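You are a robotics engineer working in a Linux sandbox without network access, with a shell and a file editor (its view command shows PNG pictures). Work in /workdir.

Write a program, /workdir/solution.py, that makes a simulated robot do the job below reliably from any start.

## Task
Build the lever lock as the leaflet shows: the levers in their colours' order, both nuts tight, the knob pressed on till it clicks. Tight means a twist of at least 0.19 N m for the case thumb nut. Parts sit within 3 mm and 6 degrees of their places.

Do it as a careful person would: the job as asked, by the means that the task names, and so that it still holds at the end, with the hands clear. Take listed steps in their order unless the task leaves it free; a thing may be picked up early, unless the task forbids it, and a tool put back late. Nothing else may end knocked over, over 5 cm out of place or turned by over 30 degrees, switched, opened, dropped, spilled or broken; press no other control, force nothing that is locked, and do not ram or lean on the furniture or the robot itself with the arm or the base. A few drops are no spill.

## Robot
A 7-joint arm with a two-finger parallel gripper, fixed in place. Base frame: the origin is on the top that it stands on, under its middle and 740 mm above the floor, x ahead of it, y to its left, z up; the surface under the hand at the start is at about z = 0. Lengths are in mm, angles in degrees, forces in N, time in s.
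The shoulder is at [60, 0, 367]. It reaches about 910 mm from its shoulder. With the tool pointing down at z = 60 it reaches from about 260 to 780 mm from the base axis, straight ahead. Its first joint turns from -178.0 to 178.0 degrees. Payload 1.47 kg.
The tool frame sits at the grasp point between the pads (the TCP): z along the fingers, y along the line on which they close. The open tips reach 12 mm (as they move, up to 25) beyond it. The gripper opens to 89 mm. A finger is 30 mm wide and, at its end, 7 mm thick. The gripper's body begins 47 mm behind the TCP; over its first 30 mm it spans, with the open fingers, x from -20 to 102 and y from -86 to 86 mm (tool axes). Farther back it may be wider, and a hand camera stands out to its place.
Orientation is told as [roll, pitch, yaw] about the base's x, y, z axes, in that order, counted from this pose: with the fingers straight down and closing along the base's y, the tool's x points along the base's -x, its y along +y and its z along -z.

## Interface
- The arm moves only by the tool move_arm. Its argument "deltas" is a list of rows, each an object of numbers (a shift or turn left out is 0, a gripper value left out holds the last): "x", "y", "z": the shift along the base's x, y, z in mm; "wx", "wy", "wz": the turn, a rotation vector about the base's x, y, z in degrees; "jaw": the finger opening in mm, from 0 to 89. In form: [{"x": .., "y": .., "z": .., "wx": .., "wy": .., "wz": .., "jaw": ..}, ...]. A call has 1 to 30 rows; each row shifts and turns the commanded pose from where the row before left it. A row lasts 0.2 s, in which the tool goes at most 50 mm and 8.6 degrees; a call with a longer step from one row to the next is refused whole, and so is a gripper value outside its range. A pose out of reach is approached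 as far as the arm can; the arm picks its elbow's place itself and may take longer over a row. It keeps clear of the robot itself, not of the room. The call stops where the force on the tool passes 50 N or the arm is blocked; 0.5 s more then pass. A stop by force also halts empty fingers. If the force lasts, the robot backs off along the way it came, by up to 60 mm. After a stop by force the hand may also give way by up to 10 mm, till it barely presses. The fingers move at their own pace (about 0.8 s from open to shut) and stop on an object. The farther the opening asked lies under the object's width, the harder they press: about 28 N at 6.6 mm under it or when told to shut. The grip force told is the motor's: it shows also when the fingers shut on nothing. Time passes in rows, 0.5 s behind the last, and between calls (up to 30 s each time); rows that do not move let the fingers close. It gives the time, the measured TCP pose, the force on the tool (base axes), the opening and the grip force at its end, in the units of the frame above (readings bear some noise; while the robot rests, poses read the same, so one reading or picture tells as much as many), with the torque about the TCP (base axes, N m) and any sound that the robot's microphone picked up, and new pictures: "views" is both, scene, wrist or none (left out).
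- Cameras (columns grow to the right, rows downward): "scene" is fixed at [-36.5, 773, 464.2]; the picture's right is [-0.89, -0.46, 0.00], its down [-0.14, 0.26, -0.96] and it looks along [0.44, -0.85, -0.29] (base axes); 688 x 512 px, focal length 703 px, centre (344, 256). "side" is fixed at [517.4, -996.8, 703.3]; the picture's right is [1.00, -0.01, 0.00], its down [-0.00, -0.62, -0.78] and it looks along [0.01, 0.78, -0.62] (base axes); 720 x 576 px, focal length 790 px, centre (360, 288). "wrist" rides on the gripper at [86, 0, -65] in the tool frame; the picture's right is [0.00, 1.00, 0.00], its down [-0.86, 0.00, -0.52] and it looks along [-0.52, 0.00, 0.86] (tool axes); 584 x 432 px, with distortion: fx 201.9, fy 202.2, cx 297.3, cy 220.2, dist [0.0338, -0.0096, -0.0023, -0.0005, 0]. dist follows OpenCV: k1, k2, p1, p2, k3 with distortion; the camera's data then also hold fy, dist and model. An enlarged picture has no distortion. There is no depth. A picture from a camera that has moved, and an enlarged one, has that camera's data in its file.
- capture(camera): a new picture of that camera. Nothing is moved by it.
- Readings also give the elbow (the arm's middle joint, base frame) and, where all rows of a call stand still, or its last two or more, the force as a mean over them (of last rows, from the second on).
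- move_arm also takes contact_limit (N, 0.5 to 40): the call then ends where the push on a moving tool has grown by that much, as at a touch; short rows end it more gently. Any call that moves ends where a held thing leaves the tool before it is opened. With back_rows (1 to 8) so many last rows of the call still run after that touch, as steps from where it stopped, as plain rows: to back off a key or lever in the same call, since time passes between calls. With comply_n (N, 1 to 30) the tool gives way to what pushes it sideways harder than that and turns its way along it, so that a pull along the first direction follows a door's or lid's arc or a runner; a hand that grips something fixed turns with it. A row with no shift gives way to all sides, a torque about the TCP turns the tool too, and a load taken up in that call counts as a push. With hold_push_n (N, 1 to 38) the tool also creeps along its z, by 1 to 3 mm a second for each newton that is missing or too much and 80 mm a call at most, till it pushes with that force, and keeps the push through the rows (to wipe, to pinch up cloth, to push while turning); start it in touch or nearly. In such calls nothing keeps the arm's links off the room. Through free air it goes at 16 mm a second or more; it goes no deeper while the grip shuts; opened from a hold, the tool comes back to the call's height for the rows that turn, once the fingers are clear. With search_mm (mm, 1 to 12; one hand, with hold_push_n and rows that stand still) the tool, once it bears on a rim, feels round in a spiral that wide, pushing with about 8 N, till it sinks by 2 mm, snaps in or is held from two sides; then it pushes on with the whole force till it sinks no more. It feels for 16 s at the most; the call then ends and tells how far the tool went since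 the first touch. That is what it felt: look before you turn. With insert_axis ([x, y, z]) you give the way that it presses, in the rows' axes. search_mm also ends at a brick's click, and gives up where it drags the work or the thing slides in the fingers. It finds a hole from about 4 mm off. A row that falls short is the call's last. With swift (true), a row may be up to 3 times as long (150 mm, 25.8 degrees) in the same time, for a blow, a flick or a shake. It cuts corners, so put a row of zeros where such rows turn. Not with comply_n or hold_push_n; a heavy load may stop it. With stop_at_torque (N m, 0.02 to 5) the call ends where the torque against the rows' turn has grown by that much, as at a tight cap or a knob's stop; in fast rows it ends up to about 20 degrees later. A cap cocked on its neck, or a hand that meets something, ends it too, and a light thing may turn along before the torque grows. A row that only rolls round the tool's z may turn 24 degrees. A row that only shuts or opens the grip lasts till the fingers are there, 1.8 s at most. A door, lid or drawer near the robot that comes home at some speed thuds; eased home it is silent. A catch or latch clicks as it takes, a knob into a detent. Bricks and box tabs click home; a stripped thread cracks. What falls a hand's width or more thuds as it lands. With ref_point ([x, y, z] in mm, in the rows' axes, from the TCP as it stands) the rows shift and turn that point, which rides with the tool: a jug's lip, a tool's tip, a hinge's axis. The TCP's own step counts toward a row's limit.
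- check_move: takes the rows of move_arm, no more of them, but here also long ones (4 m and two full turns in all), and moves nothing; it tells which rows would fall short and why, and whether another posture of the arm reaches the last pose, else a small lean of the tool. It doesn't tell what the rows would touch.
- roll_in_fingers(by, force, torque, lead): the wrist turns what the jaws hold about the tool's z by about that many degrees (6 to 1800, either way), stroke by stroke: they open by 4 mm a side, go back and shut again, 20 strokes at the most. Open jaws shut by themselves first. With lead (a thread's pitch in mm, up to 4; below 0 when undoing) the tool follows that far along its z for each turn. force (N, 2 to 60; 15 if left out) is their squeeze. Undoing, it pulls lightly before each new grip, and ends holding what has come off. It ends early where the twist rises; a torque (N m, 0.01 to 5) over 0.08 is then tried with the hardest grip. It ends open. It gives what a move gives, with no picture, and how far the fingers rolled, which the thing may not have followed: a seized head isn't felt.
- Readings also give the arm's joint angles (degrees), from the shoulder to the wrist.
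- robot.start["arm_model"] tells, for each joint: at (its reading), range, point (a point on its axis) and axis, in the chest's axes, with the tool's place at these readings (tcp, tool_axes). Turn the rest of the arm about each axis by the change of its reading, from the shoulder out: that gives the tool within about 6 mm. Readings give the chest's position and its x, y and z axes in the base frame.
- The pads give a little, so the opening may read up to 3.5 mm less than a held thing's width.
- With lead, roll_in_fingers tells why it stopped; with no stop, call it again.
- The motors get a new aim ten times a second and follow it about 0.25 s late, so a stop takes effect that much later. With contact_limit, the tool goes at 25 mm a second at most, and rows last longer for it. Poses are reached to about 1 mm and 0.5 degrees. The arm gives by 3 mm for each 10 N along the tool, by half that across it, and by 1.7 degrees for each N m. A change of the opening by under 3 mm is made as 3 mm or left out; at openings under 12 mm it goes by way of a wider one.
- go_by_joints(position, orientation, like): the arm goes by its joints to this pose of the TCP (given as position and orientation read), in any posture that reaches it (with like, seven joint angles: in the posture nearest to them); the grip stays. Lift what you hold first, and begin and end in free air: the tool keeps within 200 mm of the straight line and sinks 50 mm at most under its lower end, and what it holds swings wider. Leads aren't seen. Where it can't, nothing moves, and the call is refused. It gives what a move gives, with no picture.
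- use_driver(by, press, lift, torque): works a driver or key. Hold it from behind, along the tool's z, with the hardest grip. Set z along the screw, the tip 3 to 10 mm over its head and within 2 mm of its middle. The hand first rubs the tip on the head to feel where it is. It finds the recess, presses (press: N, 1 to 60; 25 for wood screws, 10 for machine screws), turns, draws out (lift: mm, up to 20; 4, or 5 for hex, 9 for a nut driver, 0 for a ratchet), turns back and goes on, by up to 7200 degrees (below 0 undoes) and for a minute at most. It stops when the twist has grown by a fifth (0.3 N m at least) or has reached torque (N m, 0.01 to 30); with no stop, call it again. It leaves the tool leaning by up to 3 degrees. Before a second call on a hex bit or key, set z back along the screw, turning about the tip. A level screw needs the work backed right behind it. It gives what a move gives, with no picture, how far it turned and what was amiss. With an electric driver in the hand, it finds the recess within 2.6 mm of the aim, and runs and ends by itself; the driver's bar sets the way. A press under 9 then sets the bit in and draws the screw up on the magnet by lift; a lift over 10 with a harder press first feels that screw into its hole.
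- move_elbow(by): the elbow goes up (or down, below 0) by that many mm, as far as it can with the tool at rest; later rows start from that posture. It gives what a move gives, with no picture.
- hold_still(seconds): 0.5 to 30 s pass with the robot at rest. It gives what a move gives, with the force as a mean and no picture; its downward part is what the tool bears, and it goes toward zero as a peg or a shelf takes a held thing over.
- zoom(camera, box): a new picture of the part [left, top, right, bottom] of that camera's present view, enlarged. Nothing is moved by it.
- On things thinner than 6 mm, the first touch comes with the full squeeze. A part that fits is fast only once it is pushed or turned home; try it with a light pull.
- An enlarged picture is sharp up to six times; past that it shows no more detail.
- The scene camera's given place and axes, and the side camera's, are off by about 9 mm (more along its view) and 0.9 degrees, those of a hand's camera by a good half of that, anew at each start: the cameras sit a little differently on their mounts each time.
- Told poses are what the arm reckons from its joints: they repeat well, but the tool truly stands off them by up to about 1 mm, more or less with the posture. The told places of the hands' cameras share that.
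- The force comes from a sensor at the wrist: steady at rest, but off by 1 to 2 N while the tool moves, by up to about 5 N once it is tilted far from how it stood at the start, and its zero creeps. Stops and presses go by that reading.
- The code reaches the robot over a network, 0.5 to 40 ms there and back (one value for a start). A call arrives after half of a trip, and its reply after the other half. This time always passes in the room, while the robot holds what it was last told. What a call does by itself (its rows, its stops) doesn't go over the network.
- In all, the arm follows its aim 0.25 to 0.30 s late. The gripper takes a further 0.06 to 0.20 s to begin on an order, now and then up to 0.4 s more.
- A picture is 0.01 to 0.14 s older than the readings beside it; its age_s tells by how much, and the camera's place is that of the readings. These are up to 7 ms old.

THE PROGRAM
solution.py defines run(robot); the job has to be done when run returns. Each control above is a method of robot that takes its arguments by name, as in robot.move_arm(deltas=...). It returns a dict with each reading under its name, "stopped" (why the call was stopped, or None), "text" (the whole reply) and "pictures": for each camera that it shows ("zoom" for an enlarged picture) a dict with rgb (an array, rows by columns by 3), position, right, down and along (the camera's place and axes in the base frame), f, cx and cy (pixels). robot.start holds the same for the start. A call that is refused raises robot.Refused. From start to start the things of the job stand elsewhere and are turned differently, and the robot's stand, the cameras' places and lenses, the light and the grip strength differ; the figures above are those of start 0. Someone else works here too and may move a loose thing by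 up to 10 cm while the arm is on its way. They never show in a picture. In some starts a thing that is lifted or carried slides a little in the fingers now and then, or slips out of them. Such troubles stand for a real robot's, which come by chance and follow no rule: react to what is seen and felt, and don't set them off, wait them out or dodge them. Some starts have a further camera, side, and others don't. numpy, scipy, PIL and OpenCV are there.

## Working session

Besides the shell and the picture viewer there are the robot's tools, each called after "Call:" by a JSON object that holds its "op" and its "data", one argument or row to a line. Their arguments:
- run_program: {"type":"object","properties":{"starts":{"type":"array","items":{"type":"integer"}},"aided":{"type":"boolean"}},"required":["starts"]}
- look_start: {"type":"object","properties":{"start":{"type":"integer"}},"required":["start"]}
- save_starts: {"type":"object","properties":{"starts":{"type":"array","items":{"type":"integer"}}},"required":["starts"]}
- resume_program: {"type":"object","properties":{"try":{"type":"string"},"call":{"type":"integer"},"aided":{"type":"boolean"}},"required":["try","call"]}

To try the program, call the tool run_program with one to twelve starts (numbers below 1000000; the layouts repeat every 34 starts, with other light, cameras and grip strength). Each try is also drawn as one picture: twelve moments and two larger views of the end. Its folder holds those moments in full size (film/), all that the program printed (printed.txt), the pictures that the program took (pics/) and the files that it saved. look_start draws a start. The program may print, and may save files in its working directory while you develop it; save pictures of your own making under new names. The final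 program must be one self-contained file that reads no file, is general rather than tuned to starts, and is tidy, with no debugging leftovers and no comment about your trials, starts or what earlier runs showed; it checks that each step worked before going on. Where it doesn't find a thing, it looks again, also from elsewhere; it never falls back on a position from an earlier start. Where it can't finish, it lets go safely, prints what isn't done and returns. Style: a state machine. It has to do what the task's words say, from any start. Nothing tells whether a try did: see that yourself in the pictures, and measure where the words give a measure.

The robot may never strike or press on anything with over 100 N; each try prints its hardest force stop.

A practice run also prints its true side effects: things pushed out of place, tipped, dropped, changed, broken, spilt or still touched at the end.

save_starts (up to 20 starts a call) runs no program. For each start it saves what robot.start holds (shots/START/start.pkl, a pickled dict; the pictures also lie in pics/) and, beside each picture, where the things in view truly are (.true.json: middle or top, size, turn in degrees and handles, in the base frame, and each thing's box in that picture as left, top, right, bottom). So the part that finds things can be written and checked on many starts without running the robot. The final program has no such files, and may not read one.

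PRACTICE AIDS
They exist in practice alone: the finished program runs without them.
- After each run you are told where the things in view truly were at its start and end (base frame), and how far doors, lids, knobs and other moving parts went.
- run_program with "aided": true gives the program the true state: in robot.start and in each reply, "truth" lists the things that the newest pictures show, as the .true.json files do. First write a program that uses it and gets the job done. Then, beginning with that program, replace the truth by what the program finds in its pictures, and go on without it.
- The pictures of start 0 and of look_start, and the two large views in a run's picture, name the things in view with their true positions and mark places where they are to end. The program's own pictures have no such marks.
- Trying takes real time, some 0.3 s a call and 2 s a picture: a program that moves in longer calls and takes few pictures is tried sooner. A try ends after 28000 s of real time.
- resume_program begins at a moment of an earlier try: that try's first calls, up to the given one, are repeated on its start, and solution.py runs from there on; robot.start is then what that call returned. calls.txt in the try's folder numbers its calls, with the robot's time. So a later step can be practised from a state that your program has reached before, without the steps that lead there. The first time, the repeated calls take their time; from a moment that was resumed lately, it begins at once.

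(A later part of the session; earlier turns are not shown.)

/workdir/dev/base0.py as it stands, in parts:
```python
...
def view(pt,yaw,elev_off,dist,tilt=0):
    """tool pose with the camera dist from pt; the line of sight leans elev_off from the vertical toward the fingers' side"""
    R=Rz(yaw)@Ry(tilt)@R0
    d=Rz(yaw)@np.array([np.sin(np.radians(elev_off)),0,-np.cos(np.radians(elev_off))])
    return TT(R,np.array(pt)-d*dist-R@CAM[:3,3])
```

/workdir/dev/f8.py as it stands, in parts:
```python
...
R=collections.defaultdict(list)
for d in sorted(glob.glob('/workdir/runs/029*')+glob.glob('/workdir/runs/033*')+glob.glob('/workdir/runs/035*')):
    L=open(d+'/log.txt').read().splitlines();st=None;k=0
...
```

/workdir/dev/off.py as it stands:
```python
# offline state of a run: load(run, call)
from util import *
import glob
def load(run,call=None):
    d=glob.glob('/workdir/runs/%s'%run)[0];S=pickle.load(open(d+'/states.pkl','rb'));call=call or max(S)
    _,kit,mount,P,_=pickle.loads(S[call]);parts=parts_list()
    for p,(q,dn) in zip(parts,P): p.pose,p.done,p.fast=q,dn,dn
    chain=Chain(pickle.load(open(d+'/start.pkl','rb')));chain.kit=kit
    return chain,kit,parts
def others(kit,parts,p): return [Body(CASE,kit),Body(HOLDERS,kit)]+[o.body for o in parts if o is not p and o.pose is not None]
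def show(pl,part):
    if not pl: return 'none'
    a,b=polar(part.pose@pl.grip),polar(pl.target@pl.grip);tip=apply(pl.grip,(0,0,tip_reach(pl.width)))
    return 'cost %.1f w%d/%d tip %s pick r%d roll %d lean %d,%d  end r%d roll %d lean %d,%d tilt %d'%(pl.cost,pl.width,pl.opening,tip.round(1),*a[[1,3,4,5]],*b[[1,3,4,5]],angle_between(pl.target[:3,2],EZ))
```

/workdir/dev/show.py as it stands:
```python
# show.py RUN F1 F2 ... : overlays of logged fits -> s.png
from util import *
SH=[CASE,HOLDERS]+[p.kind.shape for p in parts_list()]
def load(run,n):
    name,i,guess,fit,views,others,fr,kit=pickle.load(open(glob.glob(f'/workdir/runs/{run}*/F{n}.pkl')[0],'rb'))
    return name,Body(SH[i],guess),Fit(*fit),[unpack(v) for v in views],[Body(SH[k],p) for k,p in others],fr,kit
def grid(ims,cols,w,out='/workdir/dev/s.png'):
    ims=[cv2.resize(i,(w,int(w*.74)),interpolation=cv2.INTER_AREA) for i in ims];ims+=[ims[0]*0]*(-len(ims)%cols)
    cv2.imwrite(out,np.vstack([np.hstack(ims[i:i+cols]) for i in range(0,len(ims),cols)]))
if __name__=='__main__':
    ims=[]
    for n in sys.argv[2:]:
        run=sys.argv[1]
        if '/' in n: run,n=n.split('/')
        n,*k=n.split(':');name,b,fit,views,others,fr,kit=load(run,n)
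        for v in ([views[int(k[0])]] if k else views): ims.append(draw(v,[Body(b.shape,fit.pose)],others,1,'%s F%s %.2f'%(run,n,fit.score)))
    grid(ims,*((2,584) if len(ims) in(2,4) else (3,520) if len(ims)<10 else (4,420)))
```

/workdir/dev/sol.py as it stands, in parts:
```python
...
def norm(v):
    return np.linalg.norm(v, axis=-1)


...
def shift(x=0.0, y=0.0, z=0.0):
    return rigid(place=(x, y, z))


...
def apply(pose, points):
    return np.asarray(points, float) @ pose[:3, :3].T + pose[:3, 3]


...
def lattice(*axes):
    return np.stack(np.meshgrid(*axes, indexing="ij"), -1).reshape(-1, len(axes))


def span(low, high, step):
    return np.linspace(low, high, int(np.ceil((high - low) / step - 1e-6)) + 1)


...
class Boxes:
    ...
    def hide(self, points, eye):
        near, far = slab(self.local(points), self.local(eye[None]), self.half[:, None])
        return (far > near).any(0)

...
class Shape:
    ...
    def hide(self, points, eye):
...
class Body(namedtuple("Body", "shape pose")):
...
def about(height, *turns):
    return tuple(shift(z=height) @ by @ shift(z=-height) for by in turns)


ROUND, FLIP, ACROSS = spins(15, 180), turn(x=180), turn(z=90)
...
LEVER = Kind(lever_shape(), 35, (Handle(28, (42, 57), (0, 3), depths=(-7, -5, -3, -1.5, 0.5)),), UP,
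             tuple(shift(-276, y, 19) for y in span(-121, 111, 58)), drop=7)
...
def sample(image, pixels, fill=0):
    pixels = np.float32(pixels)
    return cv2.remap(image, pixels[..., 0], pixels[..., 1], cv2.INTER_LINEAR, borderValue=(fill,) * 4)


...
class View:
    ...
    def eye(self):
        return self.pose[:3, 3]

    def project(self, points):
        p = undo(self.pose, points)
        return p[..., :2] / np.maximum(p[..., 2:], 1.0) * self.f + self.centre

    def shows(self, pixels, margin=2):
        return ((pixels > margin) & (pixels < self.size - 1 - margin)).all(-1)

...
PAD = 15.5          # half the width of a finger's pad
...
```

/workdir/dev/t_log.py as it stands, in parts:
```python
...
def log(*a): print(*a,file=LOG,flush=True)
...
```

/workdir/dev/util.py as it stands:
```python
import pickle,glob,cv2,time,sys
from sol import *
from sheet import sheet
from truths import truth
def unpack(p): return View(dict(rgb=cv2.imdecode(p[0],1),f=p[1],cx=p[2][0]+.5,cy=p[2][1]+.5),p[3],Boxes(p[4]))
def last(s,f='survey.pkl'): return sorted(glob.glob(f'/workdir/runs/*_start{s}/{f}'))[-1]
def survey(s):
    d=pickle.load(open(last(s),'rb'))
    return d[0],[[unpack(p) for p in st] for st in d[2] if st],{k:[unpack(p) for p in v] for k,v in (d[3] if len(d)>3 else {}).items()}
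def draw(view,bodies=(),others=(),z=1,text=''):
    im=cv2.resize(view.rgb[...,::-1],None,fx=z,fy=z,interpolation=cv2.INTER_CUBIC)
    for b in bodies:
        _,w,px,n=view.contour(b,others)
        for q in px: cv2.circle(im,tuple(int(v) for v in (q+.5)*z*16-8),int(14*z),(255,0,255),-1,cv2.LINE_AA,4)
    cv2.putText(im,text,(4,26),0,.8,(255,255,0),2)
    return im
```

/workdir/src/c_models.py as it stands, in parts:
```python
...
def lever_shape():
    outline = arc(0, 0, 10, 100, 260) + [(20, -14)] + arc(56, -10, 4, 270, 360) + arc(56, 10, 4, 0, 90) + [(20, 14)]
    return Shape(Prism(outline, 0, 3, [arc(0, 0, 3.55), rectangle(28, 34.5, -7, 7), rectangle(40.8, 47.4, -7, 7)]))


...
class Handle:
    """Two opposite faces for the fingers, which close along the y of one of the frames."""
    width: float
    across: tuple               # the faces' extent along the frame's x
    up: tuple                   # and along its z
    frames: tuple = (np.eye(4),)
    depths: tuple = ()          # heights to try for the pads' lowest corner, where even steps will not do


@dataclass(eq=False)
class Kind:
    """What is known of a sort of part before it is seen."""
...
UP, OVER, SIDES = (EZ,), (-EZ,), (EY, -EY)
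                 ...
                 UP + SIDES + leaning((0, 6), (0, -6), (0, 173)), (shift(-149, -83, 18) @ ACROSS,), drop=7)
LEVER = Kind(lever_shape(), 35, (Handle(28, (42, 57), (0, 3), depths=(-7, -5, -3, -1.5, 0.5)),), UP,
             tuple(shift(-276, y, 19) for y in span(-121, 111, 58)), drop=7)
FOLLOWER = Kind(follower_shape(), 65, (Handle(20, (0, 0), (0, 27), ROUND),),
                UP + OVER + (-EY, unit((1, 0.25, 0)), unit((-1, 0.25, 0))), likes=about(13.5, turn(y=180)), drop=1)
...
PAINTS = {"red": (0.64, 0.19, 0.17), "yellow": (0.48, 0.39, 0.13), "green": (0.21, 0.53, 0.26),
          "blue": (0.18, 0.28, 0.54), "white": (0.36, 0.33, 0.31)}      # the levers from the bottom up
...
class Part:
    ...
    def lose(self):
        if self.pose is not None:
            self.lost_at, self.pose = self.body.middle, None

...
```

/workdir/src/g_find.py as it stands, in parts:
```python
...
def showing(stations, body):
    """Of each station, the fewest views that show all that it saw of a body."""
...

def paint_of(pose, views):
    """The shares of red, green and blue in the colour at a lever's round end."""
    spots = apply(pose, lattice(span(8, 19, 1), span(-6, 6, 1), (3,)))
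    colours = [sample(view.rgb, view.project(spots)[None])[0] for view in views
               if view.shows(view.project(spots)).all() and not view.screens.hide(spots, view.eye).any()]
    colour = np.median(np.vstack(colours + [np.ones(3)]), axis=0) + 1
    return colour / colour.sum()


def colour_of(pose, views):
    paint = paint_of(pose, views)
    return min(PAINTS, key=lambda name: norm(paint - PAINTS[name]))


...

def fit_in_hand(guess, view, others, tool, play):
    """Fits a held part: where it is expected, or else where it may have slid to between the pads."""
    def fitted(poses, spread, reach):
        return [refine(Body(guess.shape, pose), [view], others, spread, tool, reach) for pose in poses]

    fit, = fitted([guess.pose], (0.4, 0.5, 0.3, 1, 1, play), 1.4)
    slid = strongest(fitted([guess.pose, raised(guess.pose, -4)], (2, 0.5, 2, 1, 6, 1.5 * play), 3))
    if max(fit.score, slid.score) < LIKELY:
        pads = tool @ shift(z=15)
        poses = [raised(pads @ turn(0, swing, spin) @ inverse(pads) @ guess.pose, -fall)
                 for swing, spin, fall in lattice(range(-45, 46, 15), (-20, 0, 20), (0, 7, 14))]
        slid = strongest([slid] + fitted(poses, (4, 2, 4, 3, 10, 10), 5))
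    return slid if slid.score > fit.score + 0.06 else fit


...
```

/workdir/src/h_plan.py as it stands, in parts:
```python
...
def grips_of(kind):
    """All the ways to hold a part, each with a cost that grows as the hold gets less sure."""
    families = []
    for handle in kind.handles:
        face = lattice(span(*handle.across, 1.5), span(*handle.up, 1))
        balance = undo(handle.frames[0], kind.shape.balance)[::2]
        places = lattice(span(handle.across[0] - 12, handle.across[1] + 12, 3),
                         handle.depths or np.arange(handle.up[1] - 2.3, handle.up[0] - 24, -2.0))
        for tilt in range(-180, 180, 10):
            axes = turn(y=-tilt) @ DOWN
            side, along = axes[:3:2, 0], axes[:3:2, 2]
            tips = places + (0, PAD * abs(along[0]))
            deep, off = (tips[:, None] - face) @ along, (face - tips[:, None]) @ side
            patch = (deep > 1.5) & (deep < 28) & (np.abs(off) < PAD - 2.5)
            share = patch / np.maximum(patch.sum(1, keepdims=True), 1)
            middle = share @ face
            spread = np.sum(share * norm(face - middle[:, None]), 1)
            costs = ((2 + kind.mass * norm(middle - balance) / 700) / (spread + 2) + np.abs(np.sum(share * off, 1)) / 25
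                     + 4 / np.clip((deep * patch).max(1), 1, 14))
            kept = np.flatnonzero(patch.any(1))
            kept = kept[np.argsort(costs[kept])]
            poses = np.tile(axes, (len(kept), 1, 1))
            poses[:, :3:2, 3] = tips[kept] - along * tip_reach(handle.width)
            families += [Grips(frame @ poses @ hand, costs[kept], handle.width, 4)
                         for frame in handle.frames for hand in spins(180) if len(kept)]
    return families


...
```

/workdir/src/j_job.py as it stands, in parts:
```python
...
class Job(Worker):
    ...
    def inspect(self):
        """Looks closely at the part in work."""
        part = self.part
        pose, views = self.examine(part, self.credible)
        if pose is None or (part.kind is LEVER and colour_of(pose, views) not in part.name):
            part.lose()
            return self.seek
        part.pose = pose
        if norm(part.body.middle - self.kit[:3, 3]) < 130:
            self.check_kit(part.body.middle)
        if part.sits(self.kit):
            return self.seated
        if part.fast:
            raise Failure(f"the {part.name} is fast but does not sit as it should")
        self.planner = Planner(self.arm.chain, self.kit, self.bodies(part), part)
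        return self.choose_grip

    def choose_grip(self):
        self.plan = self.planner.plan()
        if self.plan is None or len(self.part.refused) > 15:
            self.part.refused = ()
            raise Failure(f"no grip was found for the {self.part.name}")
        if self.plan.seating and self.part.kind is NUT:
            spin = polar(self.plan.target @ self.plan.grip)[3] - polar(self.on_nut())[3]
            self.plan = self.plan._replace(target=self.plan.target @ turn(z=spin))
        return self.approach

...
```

View /workdir/dev/s.png

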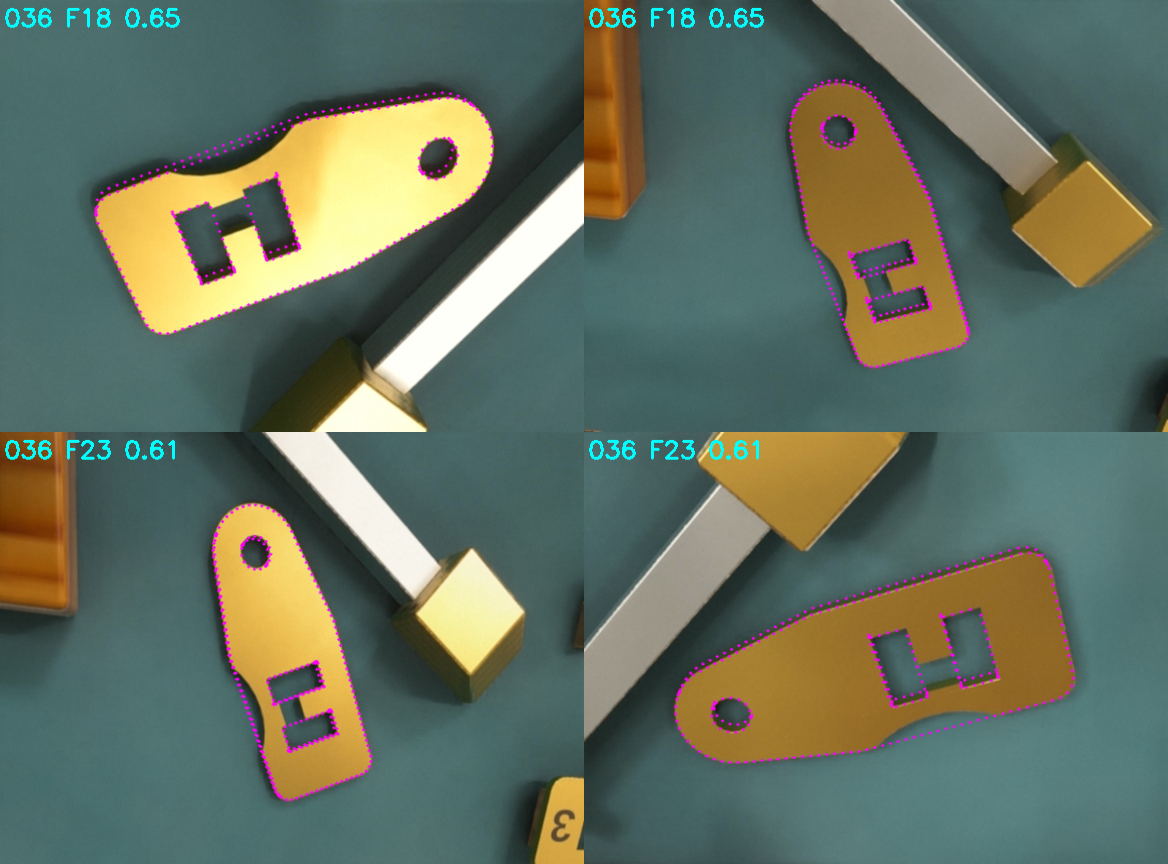

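```bash
cd /workdir; grep -B5 -A8 "DROP red" runs/036_start84/log.txt | cut -c1-170; cat dev/p2.py
```

```text
== lift red lever call 226 real 290 mem 352
    #227 t304 move_a n5 d[0.0 0.0 15.7] contact=25 -> [-223.4 54.1 57.2] F[0.2 -0.2 -0.5] M[0.02 0.01 0.01] w28.1 
      miss [-0.3 -0.0 -0.6]
  F17 fit_in_hand red lever score 0.65 seen 184 moved [-0.0 -0.2 0.1 -0.2 0.1 -0.4] at [-250.7 54.4 36.4] tilt 0.2
== carry red lever call 228 real 294 mem 352
  DROP red lever row 6
    #230 t306 move_a n7 d[90.7 -119.5 40.8] -> [-74.6 32.8 98.4] F[0.4 -0.2 -0.4] M[0.02 0.05 0.02] w37.2 j[-8 17 1 138 10 32 29] 
    #231 t307 move_a n1 d[0.0 0.0 0.0] -> [-74.8 32.1 98.2] F[0.2 -0.4 -0.3] M[0.06 0.04 0.01] w0.0 
!! FAILURE the red lever slipped
== recover red lever call 231 real 297 mem 352
== trace_fall red lever call 231 real 297 mem 352
    #232 t308 move_a n2 d[0.0 0.0 1.5] contact=25 -> [-74.9 32.9 99.5] F[0.2 -0.3 -0.1] M[0.04 0.02 0.01] w0.0 
      miss [-0.1 0.8 -0.2]
== seek red lever call 232 real 298 mem 352
# p2.py SEED N [kinds] : plans for parts lying at random, without the robot
from off import *
rng=np.random.default_rng(int(sys.argv[1]) if sys.argv[1:] and sys.argv[1].isdigit() else 0);RUNS=['021_start%d'%s for s in (2,6,8,10,13,14,22,28)]
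class W(Worker):
    def __init__(s,kit,parts): s.kit,s.parts,s.held=kit,parts,None
def solve(chain,kit,parts,p,verbose=False):
    w=W(kit,parts);w.part=p;out=[]
    for step in range(5):
        p.refused=();t=time.time();pl=Planner(chain,kit,w.bodies(p),p);terrain=w.overall(p)
        while len(p.refused)<16:
            a=pl.plan()
            if not a: return False,out+['NONE']
            if a.seating and p.kind is NUT:
                w.arm=None;a=a._replace(target=a.target@turn(z=polar(a.target@a.grip)[3]-polar(Job.on_nut(w))[3]))
            grip,end=p.pose@a.grip,a.target@a.grip;laden=w.outline(a.width,inverse(a.grip))
            path=[over(withdrawn(grip,25),w.overall(),mitten_points(round(a.opening))),withdrawn(grip,25),grip,*route(grip,over(end,terrain,laden),terrain,laden),end]
            j,ok=chain.solve(path)
            if ok.all(): break
            p.refused+=(grip,)
        else: return False,out+['REFUSED']
        out.append('%s%s c%.1f L%d>%d j%d %.0fs%s'%('seat' if a.seating else 'T%s'%a.target[2,:3].round(1),'*'*int(a.give!=4),a.cost,angle_between(grip[:3,2],-EZ),angle_between(end[:3,2],-EZ),j[:,5].min(),time.time()-t,' ref%d'%len(p.refused) if p.refused else ''))
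        if verbose: print(show(a,p))
        if a.seating: return True,out
        p.releases+=(a.target[2,:3],);p.pose=at_rest(Body(p.kind.shape,a.target))
    return False,out+['LOOP']
def scene(run,name):
    chain,kit,parts=load(run,min(pickle.load(open('../runs/%s/states.pkl'%run,'rb'))));p=[p for p in parts if name in p.name][0]
    for o in parts[:parts.index(p)]: o.pose,o.done=kit@o.seat,True
    parts=[o for o in parts if o.pose is not None or o is p]
    return chain,kit,parts,p
if __name__=='__main__':
  names=(sys.argv[3:] or 'dead red follower curtain latch keep cover first spindle knob key'.split())
  for name in names:
   for n in range(int(sys.argv[2])):
    chain,kit,parts,p=scene(rng.choice(RUNS),name);sh=p.kind.shape
    while True:
        up=sh.settled(unit(rng.normal(size=3)));c=apply(kit,(rng.uniform(-300,410),rng.uniform(-300,140),0));r=norm((c-SHOULDER)[:2])
        Q=turn(z=rng.uniform(0,360))@aligning(up,EZ)@shift(*-sh.middle);Q=shift(*c)@shift(z=-apply(Q,sh.hull)[:,2].min())@Q
        T=Terrain(kit,others(kit,parts,p),c);h=T.heights[T.cells(apply(Q,sh.skin))]
        if 230<r<815 and np.ptp(h)<.5 and h.max()<12 and T.lifts([Q],sh.skin)[0,-3]<12: break
    p.pose=shift(z=h.max()-c[2])@Q;ok,out=solve(chain,kit,parts,p)
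    print('ok ' if ok else 'BAD',name,'r%d up%s'%(r,up.round(1)),' | '.join(out),flush=True)
```

```bash
cd /workdir/dev; cat > f9.py <<'E'
from show import *
import re,collections
R=collections.defaultdict(list);ims=[]
def mark(pose,view):
    spots=apply(pose,lattice(span(49.5,57.5,.5),span(-6,6,.5),(3,)))
    if not view.shows(view.project(spots)).all() or view.screens.hide(spots,view.eye).any(): return np.nan
    c=np.float32(sample(view.rgb,view.project(spots)[None])[0]);m=np.median(c,0)
    return np.percentile(norm(c-m),90)/(norm(m)+20)
for d in sorted(glob.glob('/workdir/runs/029*')+glob.glob('/workdir/runs/03[3-6]*')):
    for l in open(d+'/log.txt'):
        m=re.match(r'  F(\d+) best_fit (\w+) lever score (\S+)',l)
        if m and float(m[3])>.45:
            name,b,fit,views,others,fr,kit=load(d.split('/')[-1],m[1])
            if b.shape is not LEVER.shape: continue
            p=fit.pose if fit.pose[2,2]>0 else fit.pose@about(1.5,FLIP)[0]
            v=[mark(p,v) for v in views];R['flipped' if '036' in d and int(m[1])>17 else m[2]].append((np.nanmax(v),np.nanmin(v),d[-11:],m[1]))
for k,v in R.items():
    a=np.array([x[:2] for x in v]);print(k,len(a),'max-view',np.percentile(a[:,0],[0,10,50,100]).round(2),'min-view',np.percentile(a[:,1],[0,10,50,100]).round(2),sorted(v)[0][2:])
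E
python3 f9.py
```

```text
red 26 max-view [0.48 0.49 0.5  0.61] min-view [0.4  0.42 0.45 0.51] ('036_start84', '16')
yellow 26 max-view [0.47 0.49 0.52 0.61] min-view [0.36 0.38 0.46 0.52] ('029_start43', '10')
green 25 max-view [0.47 0.48 0.5  0.58] min-view [0.38 0.4  0.46 0.51] ('033_start52', '17')
blue 24 max-view [0.48 0.49 0.53 0.6 ] min-view [0.38 0.41 0.47 0.57] ('035_start75', '21')
white 22 max-view [0.49 0.5  0.53 0.61] min-view [0.39 0.41 0.45 0.54] ('029_start43', '25')
flipped 11 max-view [0.04 0.05 0.06 0.07] min-view [0.01 0.01 0.02 0.02] ('036_start84', '19')
```

```bash
cd /workdir; dev/E <<'E'
cut('src/g_find.py','def paint_of(','def fit_in_hand(','''def colours_on(pose, stretch, views):
    """The colours along a stretch of a lever's upper face, from each view that shows all of it."""
    spots = apply(pose, lattice(span(*stretch, 0.5), span(-6, 6, 0.5), (3 * (pose[2, 2] > 0),)))
    return [np.float32(sample(view.rgb, view.project(spots)[None])[0]) for view in views
            if view.shows(view.project(spots)).all() and not view.screens.hide(spots, view.eye).any()]


def face_up(pose, views):
    """Whether a lever lies with its number and its paint upward; its back is plain brass."""
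    contrasts = [np.percentile(norm(colours - np.median(colours, 0)), 90) / (norm(np.median(colours, 0)) + 20)
                 for colours in colours_on(pose, (49.5, 57.5), views)]
    return np.mean(contrasts or 1) > 0.2


def paint_misses(pose, views):
    """How far the colour at a lever's round end is off each of the paints."""
    colour = np.median(np.vstack(colours_on(pose, (8, 19), views) + [np.ones(3)]), axis=0) + 1
    return {f"{name} lever": norm(colour / colour.sum() - paint) for name, paint in PAINTS.items()}


def sort_levers(levers, stations):
    """Deals the poses found for levers out among the levers by their colours."""
    poses, costs = [lever.pose for lever in levers if lever.pose is not None], []
    for pose in poses:
        views = showing(stations, Body(LEVER.shape, pose))
        misses, trust = paint_misses(pose, views), 1 if face_up(pose, views) else 0.1
        costs.append([trust * misses[lever.name] ** 2 for lever in levers])
    for lever in levers:
        lever.pose = None
    for found, number in zip(*linear_sum_assignment(np.reshape(costs, (len(poses), len(levers))))):
        levers[number].pose = poses[found]


''')
sub('src/j_job.py','''        if pose is None or (part.kind is LEVER and colour_of(pose, views) not in part.name):
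            part.lose()
            return self.seek
        part.pose = pose
''','''        seen = part
        if pose is not None and part.kind is LEVER:
            seen, pose = self.read_lever(pose, views)
        if pose is None or seen.done:
            part.lose()
            return self.seek
        part.pose, seen.pose = seen.pose, pose      # two levers that were mistaken for each other change places
        if seen is not part:
            return self.next_part
''','''    def choose_grip(self):
''','''    def read_lever(self, pose, views):
        """Tells which lever has been seen, and its pose; the outline is the same both ways up, but not the print."""
        printed, misses = face_up(pose, views), paint_misses(pose, views)
        lever = min(self.parts, key=lambda part: misses.get(part.name, np.inf)) if printed else self.part
        return lever, pose if printed == (pose[2, 2] > 0) else pose @ LEVER_OVER

    def choose_grip(self):
''')
sub('src/c_models.py','''    depths: tuple = ()          # heights to try for the pads' lowest corner, where even steps will not do
''','''    depths: tuple = ()          # heights to try for the pads' lowest corner, where even steps will not do
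    margin: float = 2.5         # how far inside the pads' sides a point has to lie to count as held
''','''LEVER = Kind(lever_shape(), 35, (Handle(28, (42, 57), (0, 3), depths=(-7, -5, -3, -1.5, 0.5)),), UP,
             tuple(shift(-276, y, 19) for y in span(-121, 111, 58)), drop=7)
''','''LEVER_OVER = shift(z=3) @ FLIP
LEVER = Kind(lever_shape(), 35, (Handle(28, (42, 57), (0, 3), (np.eye(4), LEVER_OVER), (-7, -5, -3, -1.5, 0.5), 1.2),),
             UP + OVER, tuple(shift(-276, y, 19) for y in span(-121, 111, 58)), drop=7)
''')
sub('src/h_plan.py','patch = (deep > 1.5) & (deep < 28) & (np.abs(off) < PAD - 2.5)','patch = (deep > 0.6 * handle.margin) & (deep < 28) & (np.abs(off) < PAD - handle.margin)')
E
python3 dev/build.py; cd dev; cat off.py; python3 p2.py 1 10 red
```

```text
2296 lines
# offline state of a run: load(run, call)
from util import *
import glob
def load(run,call=None):
    d=glob.glob('/workdir/runs/%s'%run)[0];S=pickle.load(open(d+'/states.pkl','rb'));call=call or max(S)
    _,kit,mount,P,_=pickle.loads(S[call]);parts=parts_list()
    for p,(q,dn) in zip(parts,P): p.pose,p.done,p.fast=q,dn,dn
    chain=Chain(pickle.load(open(d+'/start.pkl','rb')));chain.kit=kit
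    return chain,kit,parts
def others(kit,parts,p): return [Body(CASE,kit),Body(HOLDERS,kit)]+[o.body for o in parts if o is not p and o.pose is not None]
def show(pl,part):
    if not pl: return 'none'
    a,b=polar(part.pose@pl.grip),polar(pl.target@pl.grip);tip=apply(pl.grip,(0,0,tip_reach(pl.width)))
    return 'cost %.1f w%d/%d tip %s pick r%d roll %d lean %d,%d  end r%d roll %d lean %d,%d tilt %d'%(pl.cost,pl.width,pl.opening,tip.round(1),*a[[1,3,4,5]],*b[[1,3,4,5]],angle_between(pl.target[:3,2],EZ))
ok  red r396 up[-0.  0. -1.] T[ 0.  0. -1.] c36.3 L0>0 j14 2s | T[ 0.  0. -1.] c38.1 L0>0 j18 2s | T[-0.3  0.  -1. ] c39.2 L0>14 j18 2s | T[0.9 0.  0.4] c25.0 L59>52 j93 2s | seat c2.8 L0>0 j19 0s
ok  red r306 up[0. 0. 1.] seat c4.0 L9>9 j14 0s
ok  red r372 up[ 0. -0. -1.] T[ 0.  0. -1.] c37.3 L10>10 j15 2s | T[0.9 0.  0.4] c25.0 L60>52 j93 2s | seat c2.8 L0>0 j19 0s
ok  red r379 up[-0.  0.  1.] seat c3.3 L0>0 j11 0s
BAD red r729 up[ 0. -0. -1.] T[ 0.  0. -1.] c39.0 L0>0 j16 1s | T[ 0.  0. -1.] c42.6 L0>0 j16 2s | T[-0.3  0.  -1. ] c44.6 L0>14 j17 2s | T[ 0.3  0.  -1. ] c44.6 L0>14 j17 2s | T[ 0.1  0.2 -1. ]* c45.5 L0>15 j14 2s | LOOP
BAD red r517 up[ 0.  0. -1.] T[ 0.  0. -1.] c39.6 L0>0 j16 2s | T[ 0.  0. -1.] c42.6 L0>0 j16 2s | T[-0.3  0.  -1. ] c44.6 L0>14 j17 2s | T[ 0.3  0.  -1. ] c44.6 L0>14 j17 2s | T[ 0.1  0.2 -1. ]* c45.5 L0>15 j14 2s | LOOP
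ok  red r335 up[-0. -0. -1.] T[1.  0.  0.3] c26.2 L40>64 j62 2s | seat c2.8 L0>0 j23 0s
BAD red r726 up[-0.  0.  1.] NONE
ok  red r628 up[-0. -0.  1.] seat c3.0 L0>0 j27 0s
ok  red r310 up[-0. -0. -1.] T[ 0.  0. -1.] c37.5 L10>10 j13 2s | T[0.9 0.  0.4] c24.9 L60>52 j72 2s | seat c2.8 L0>0 j27 0s
```

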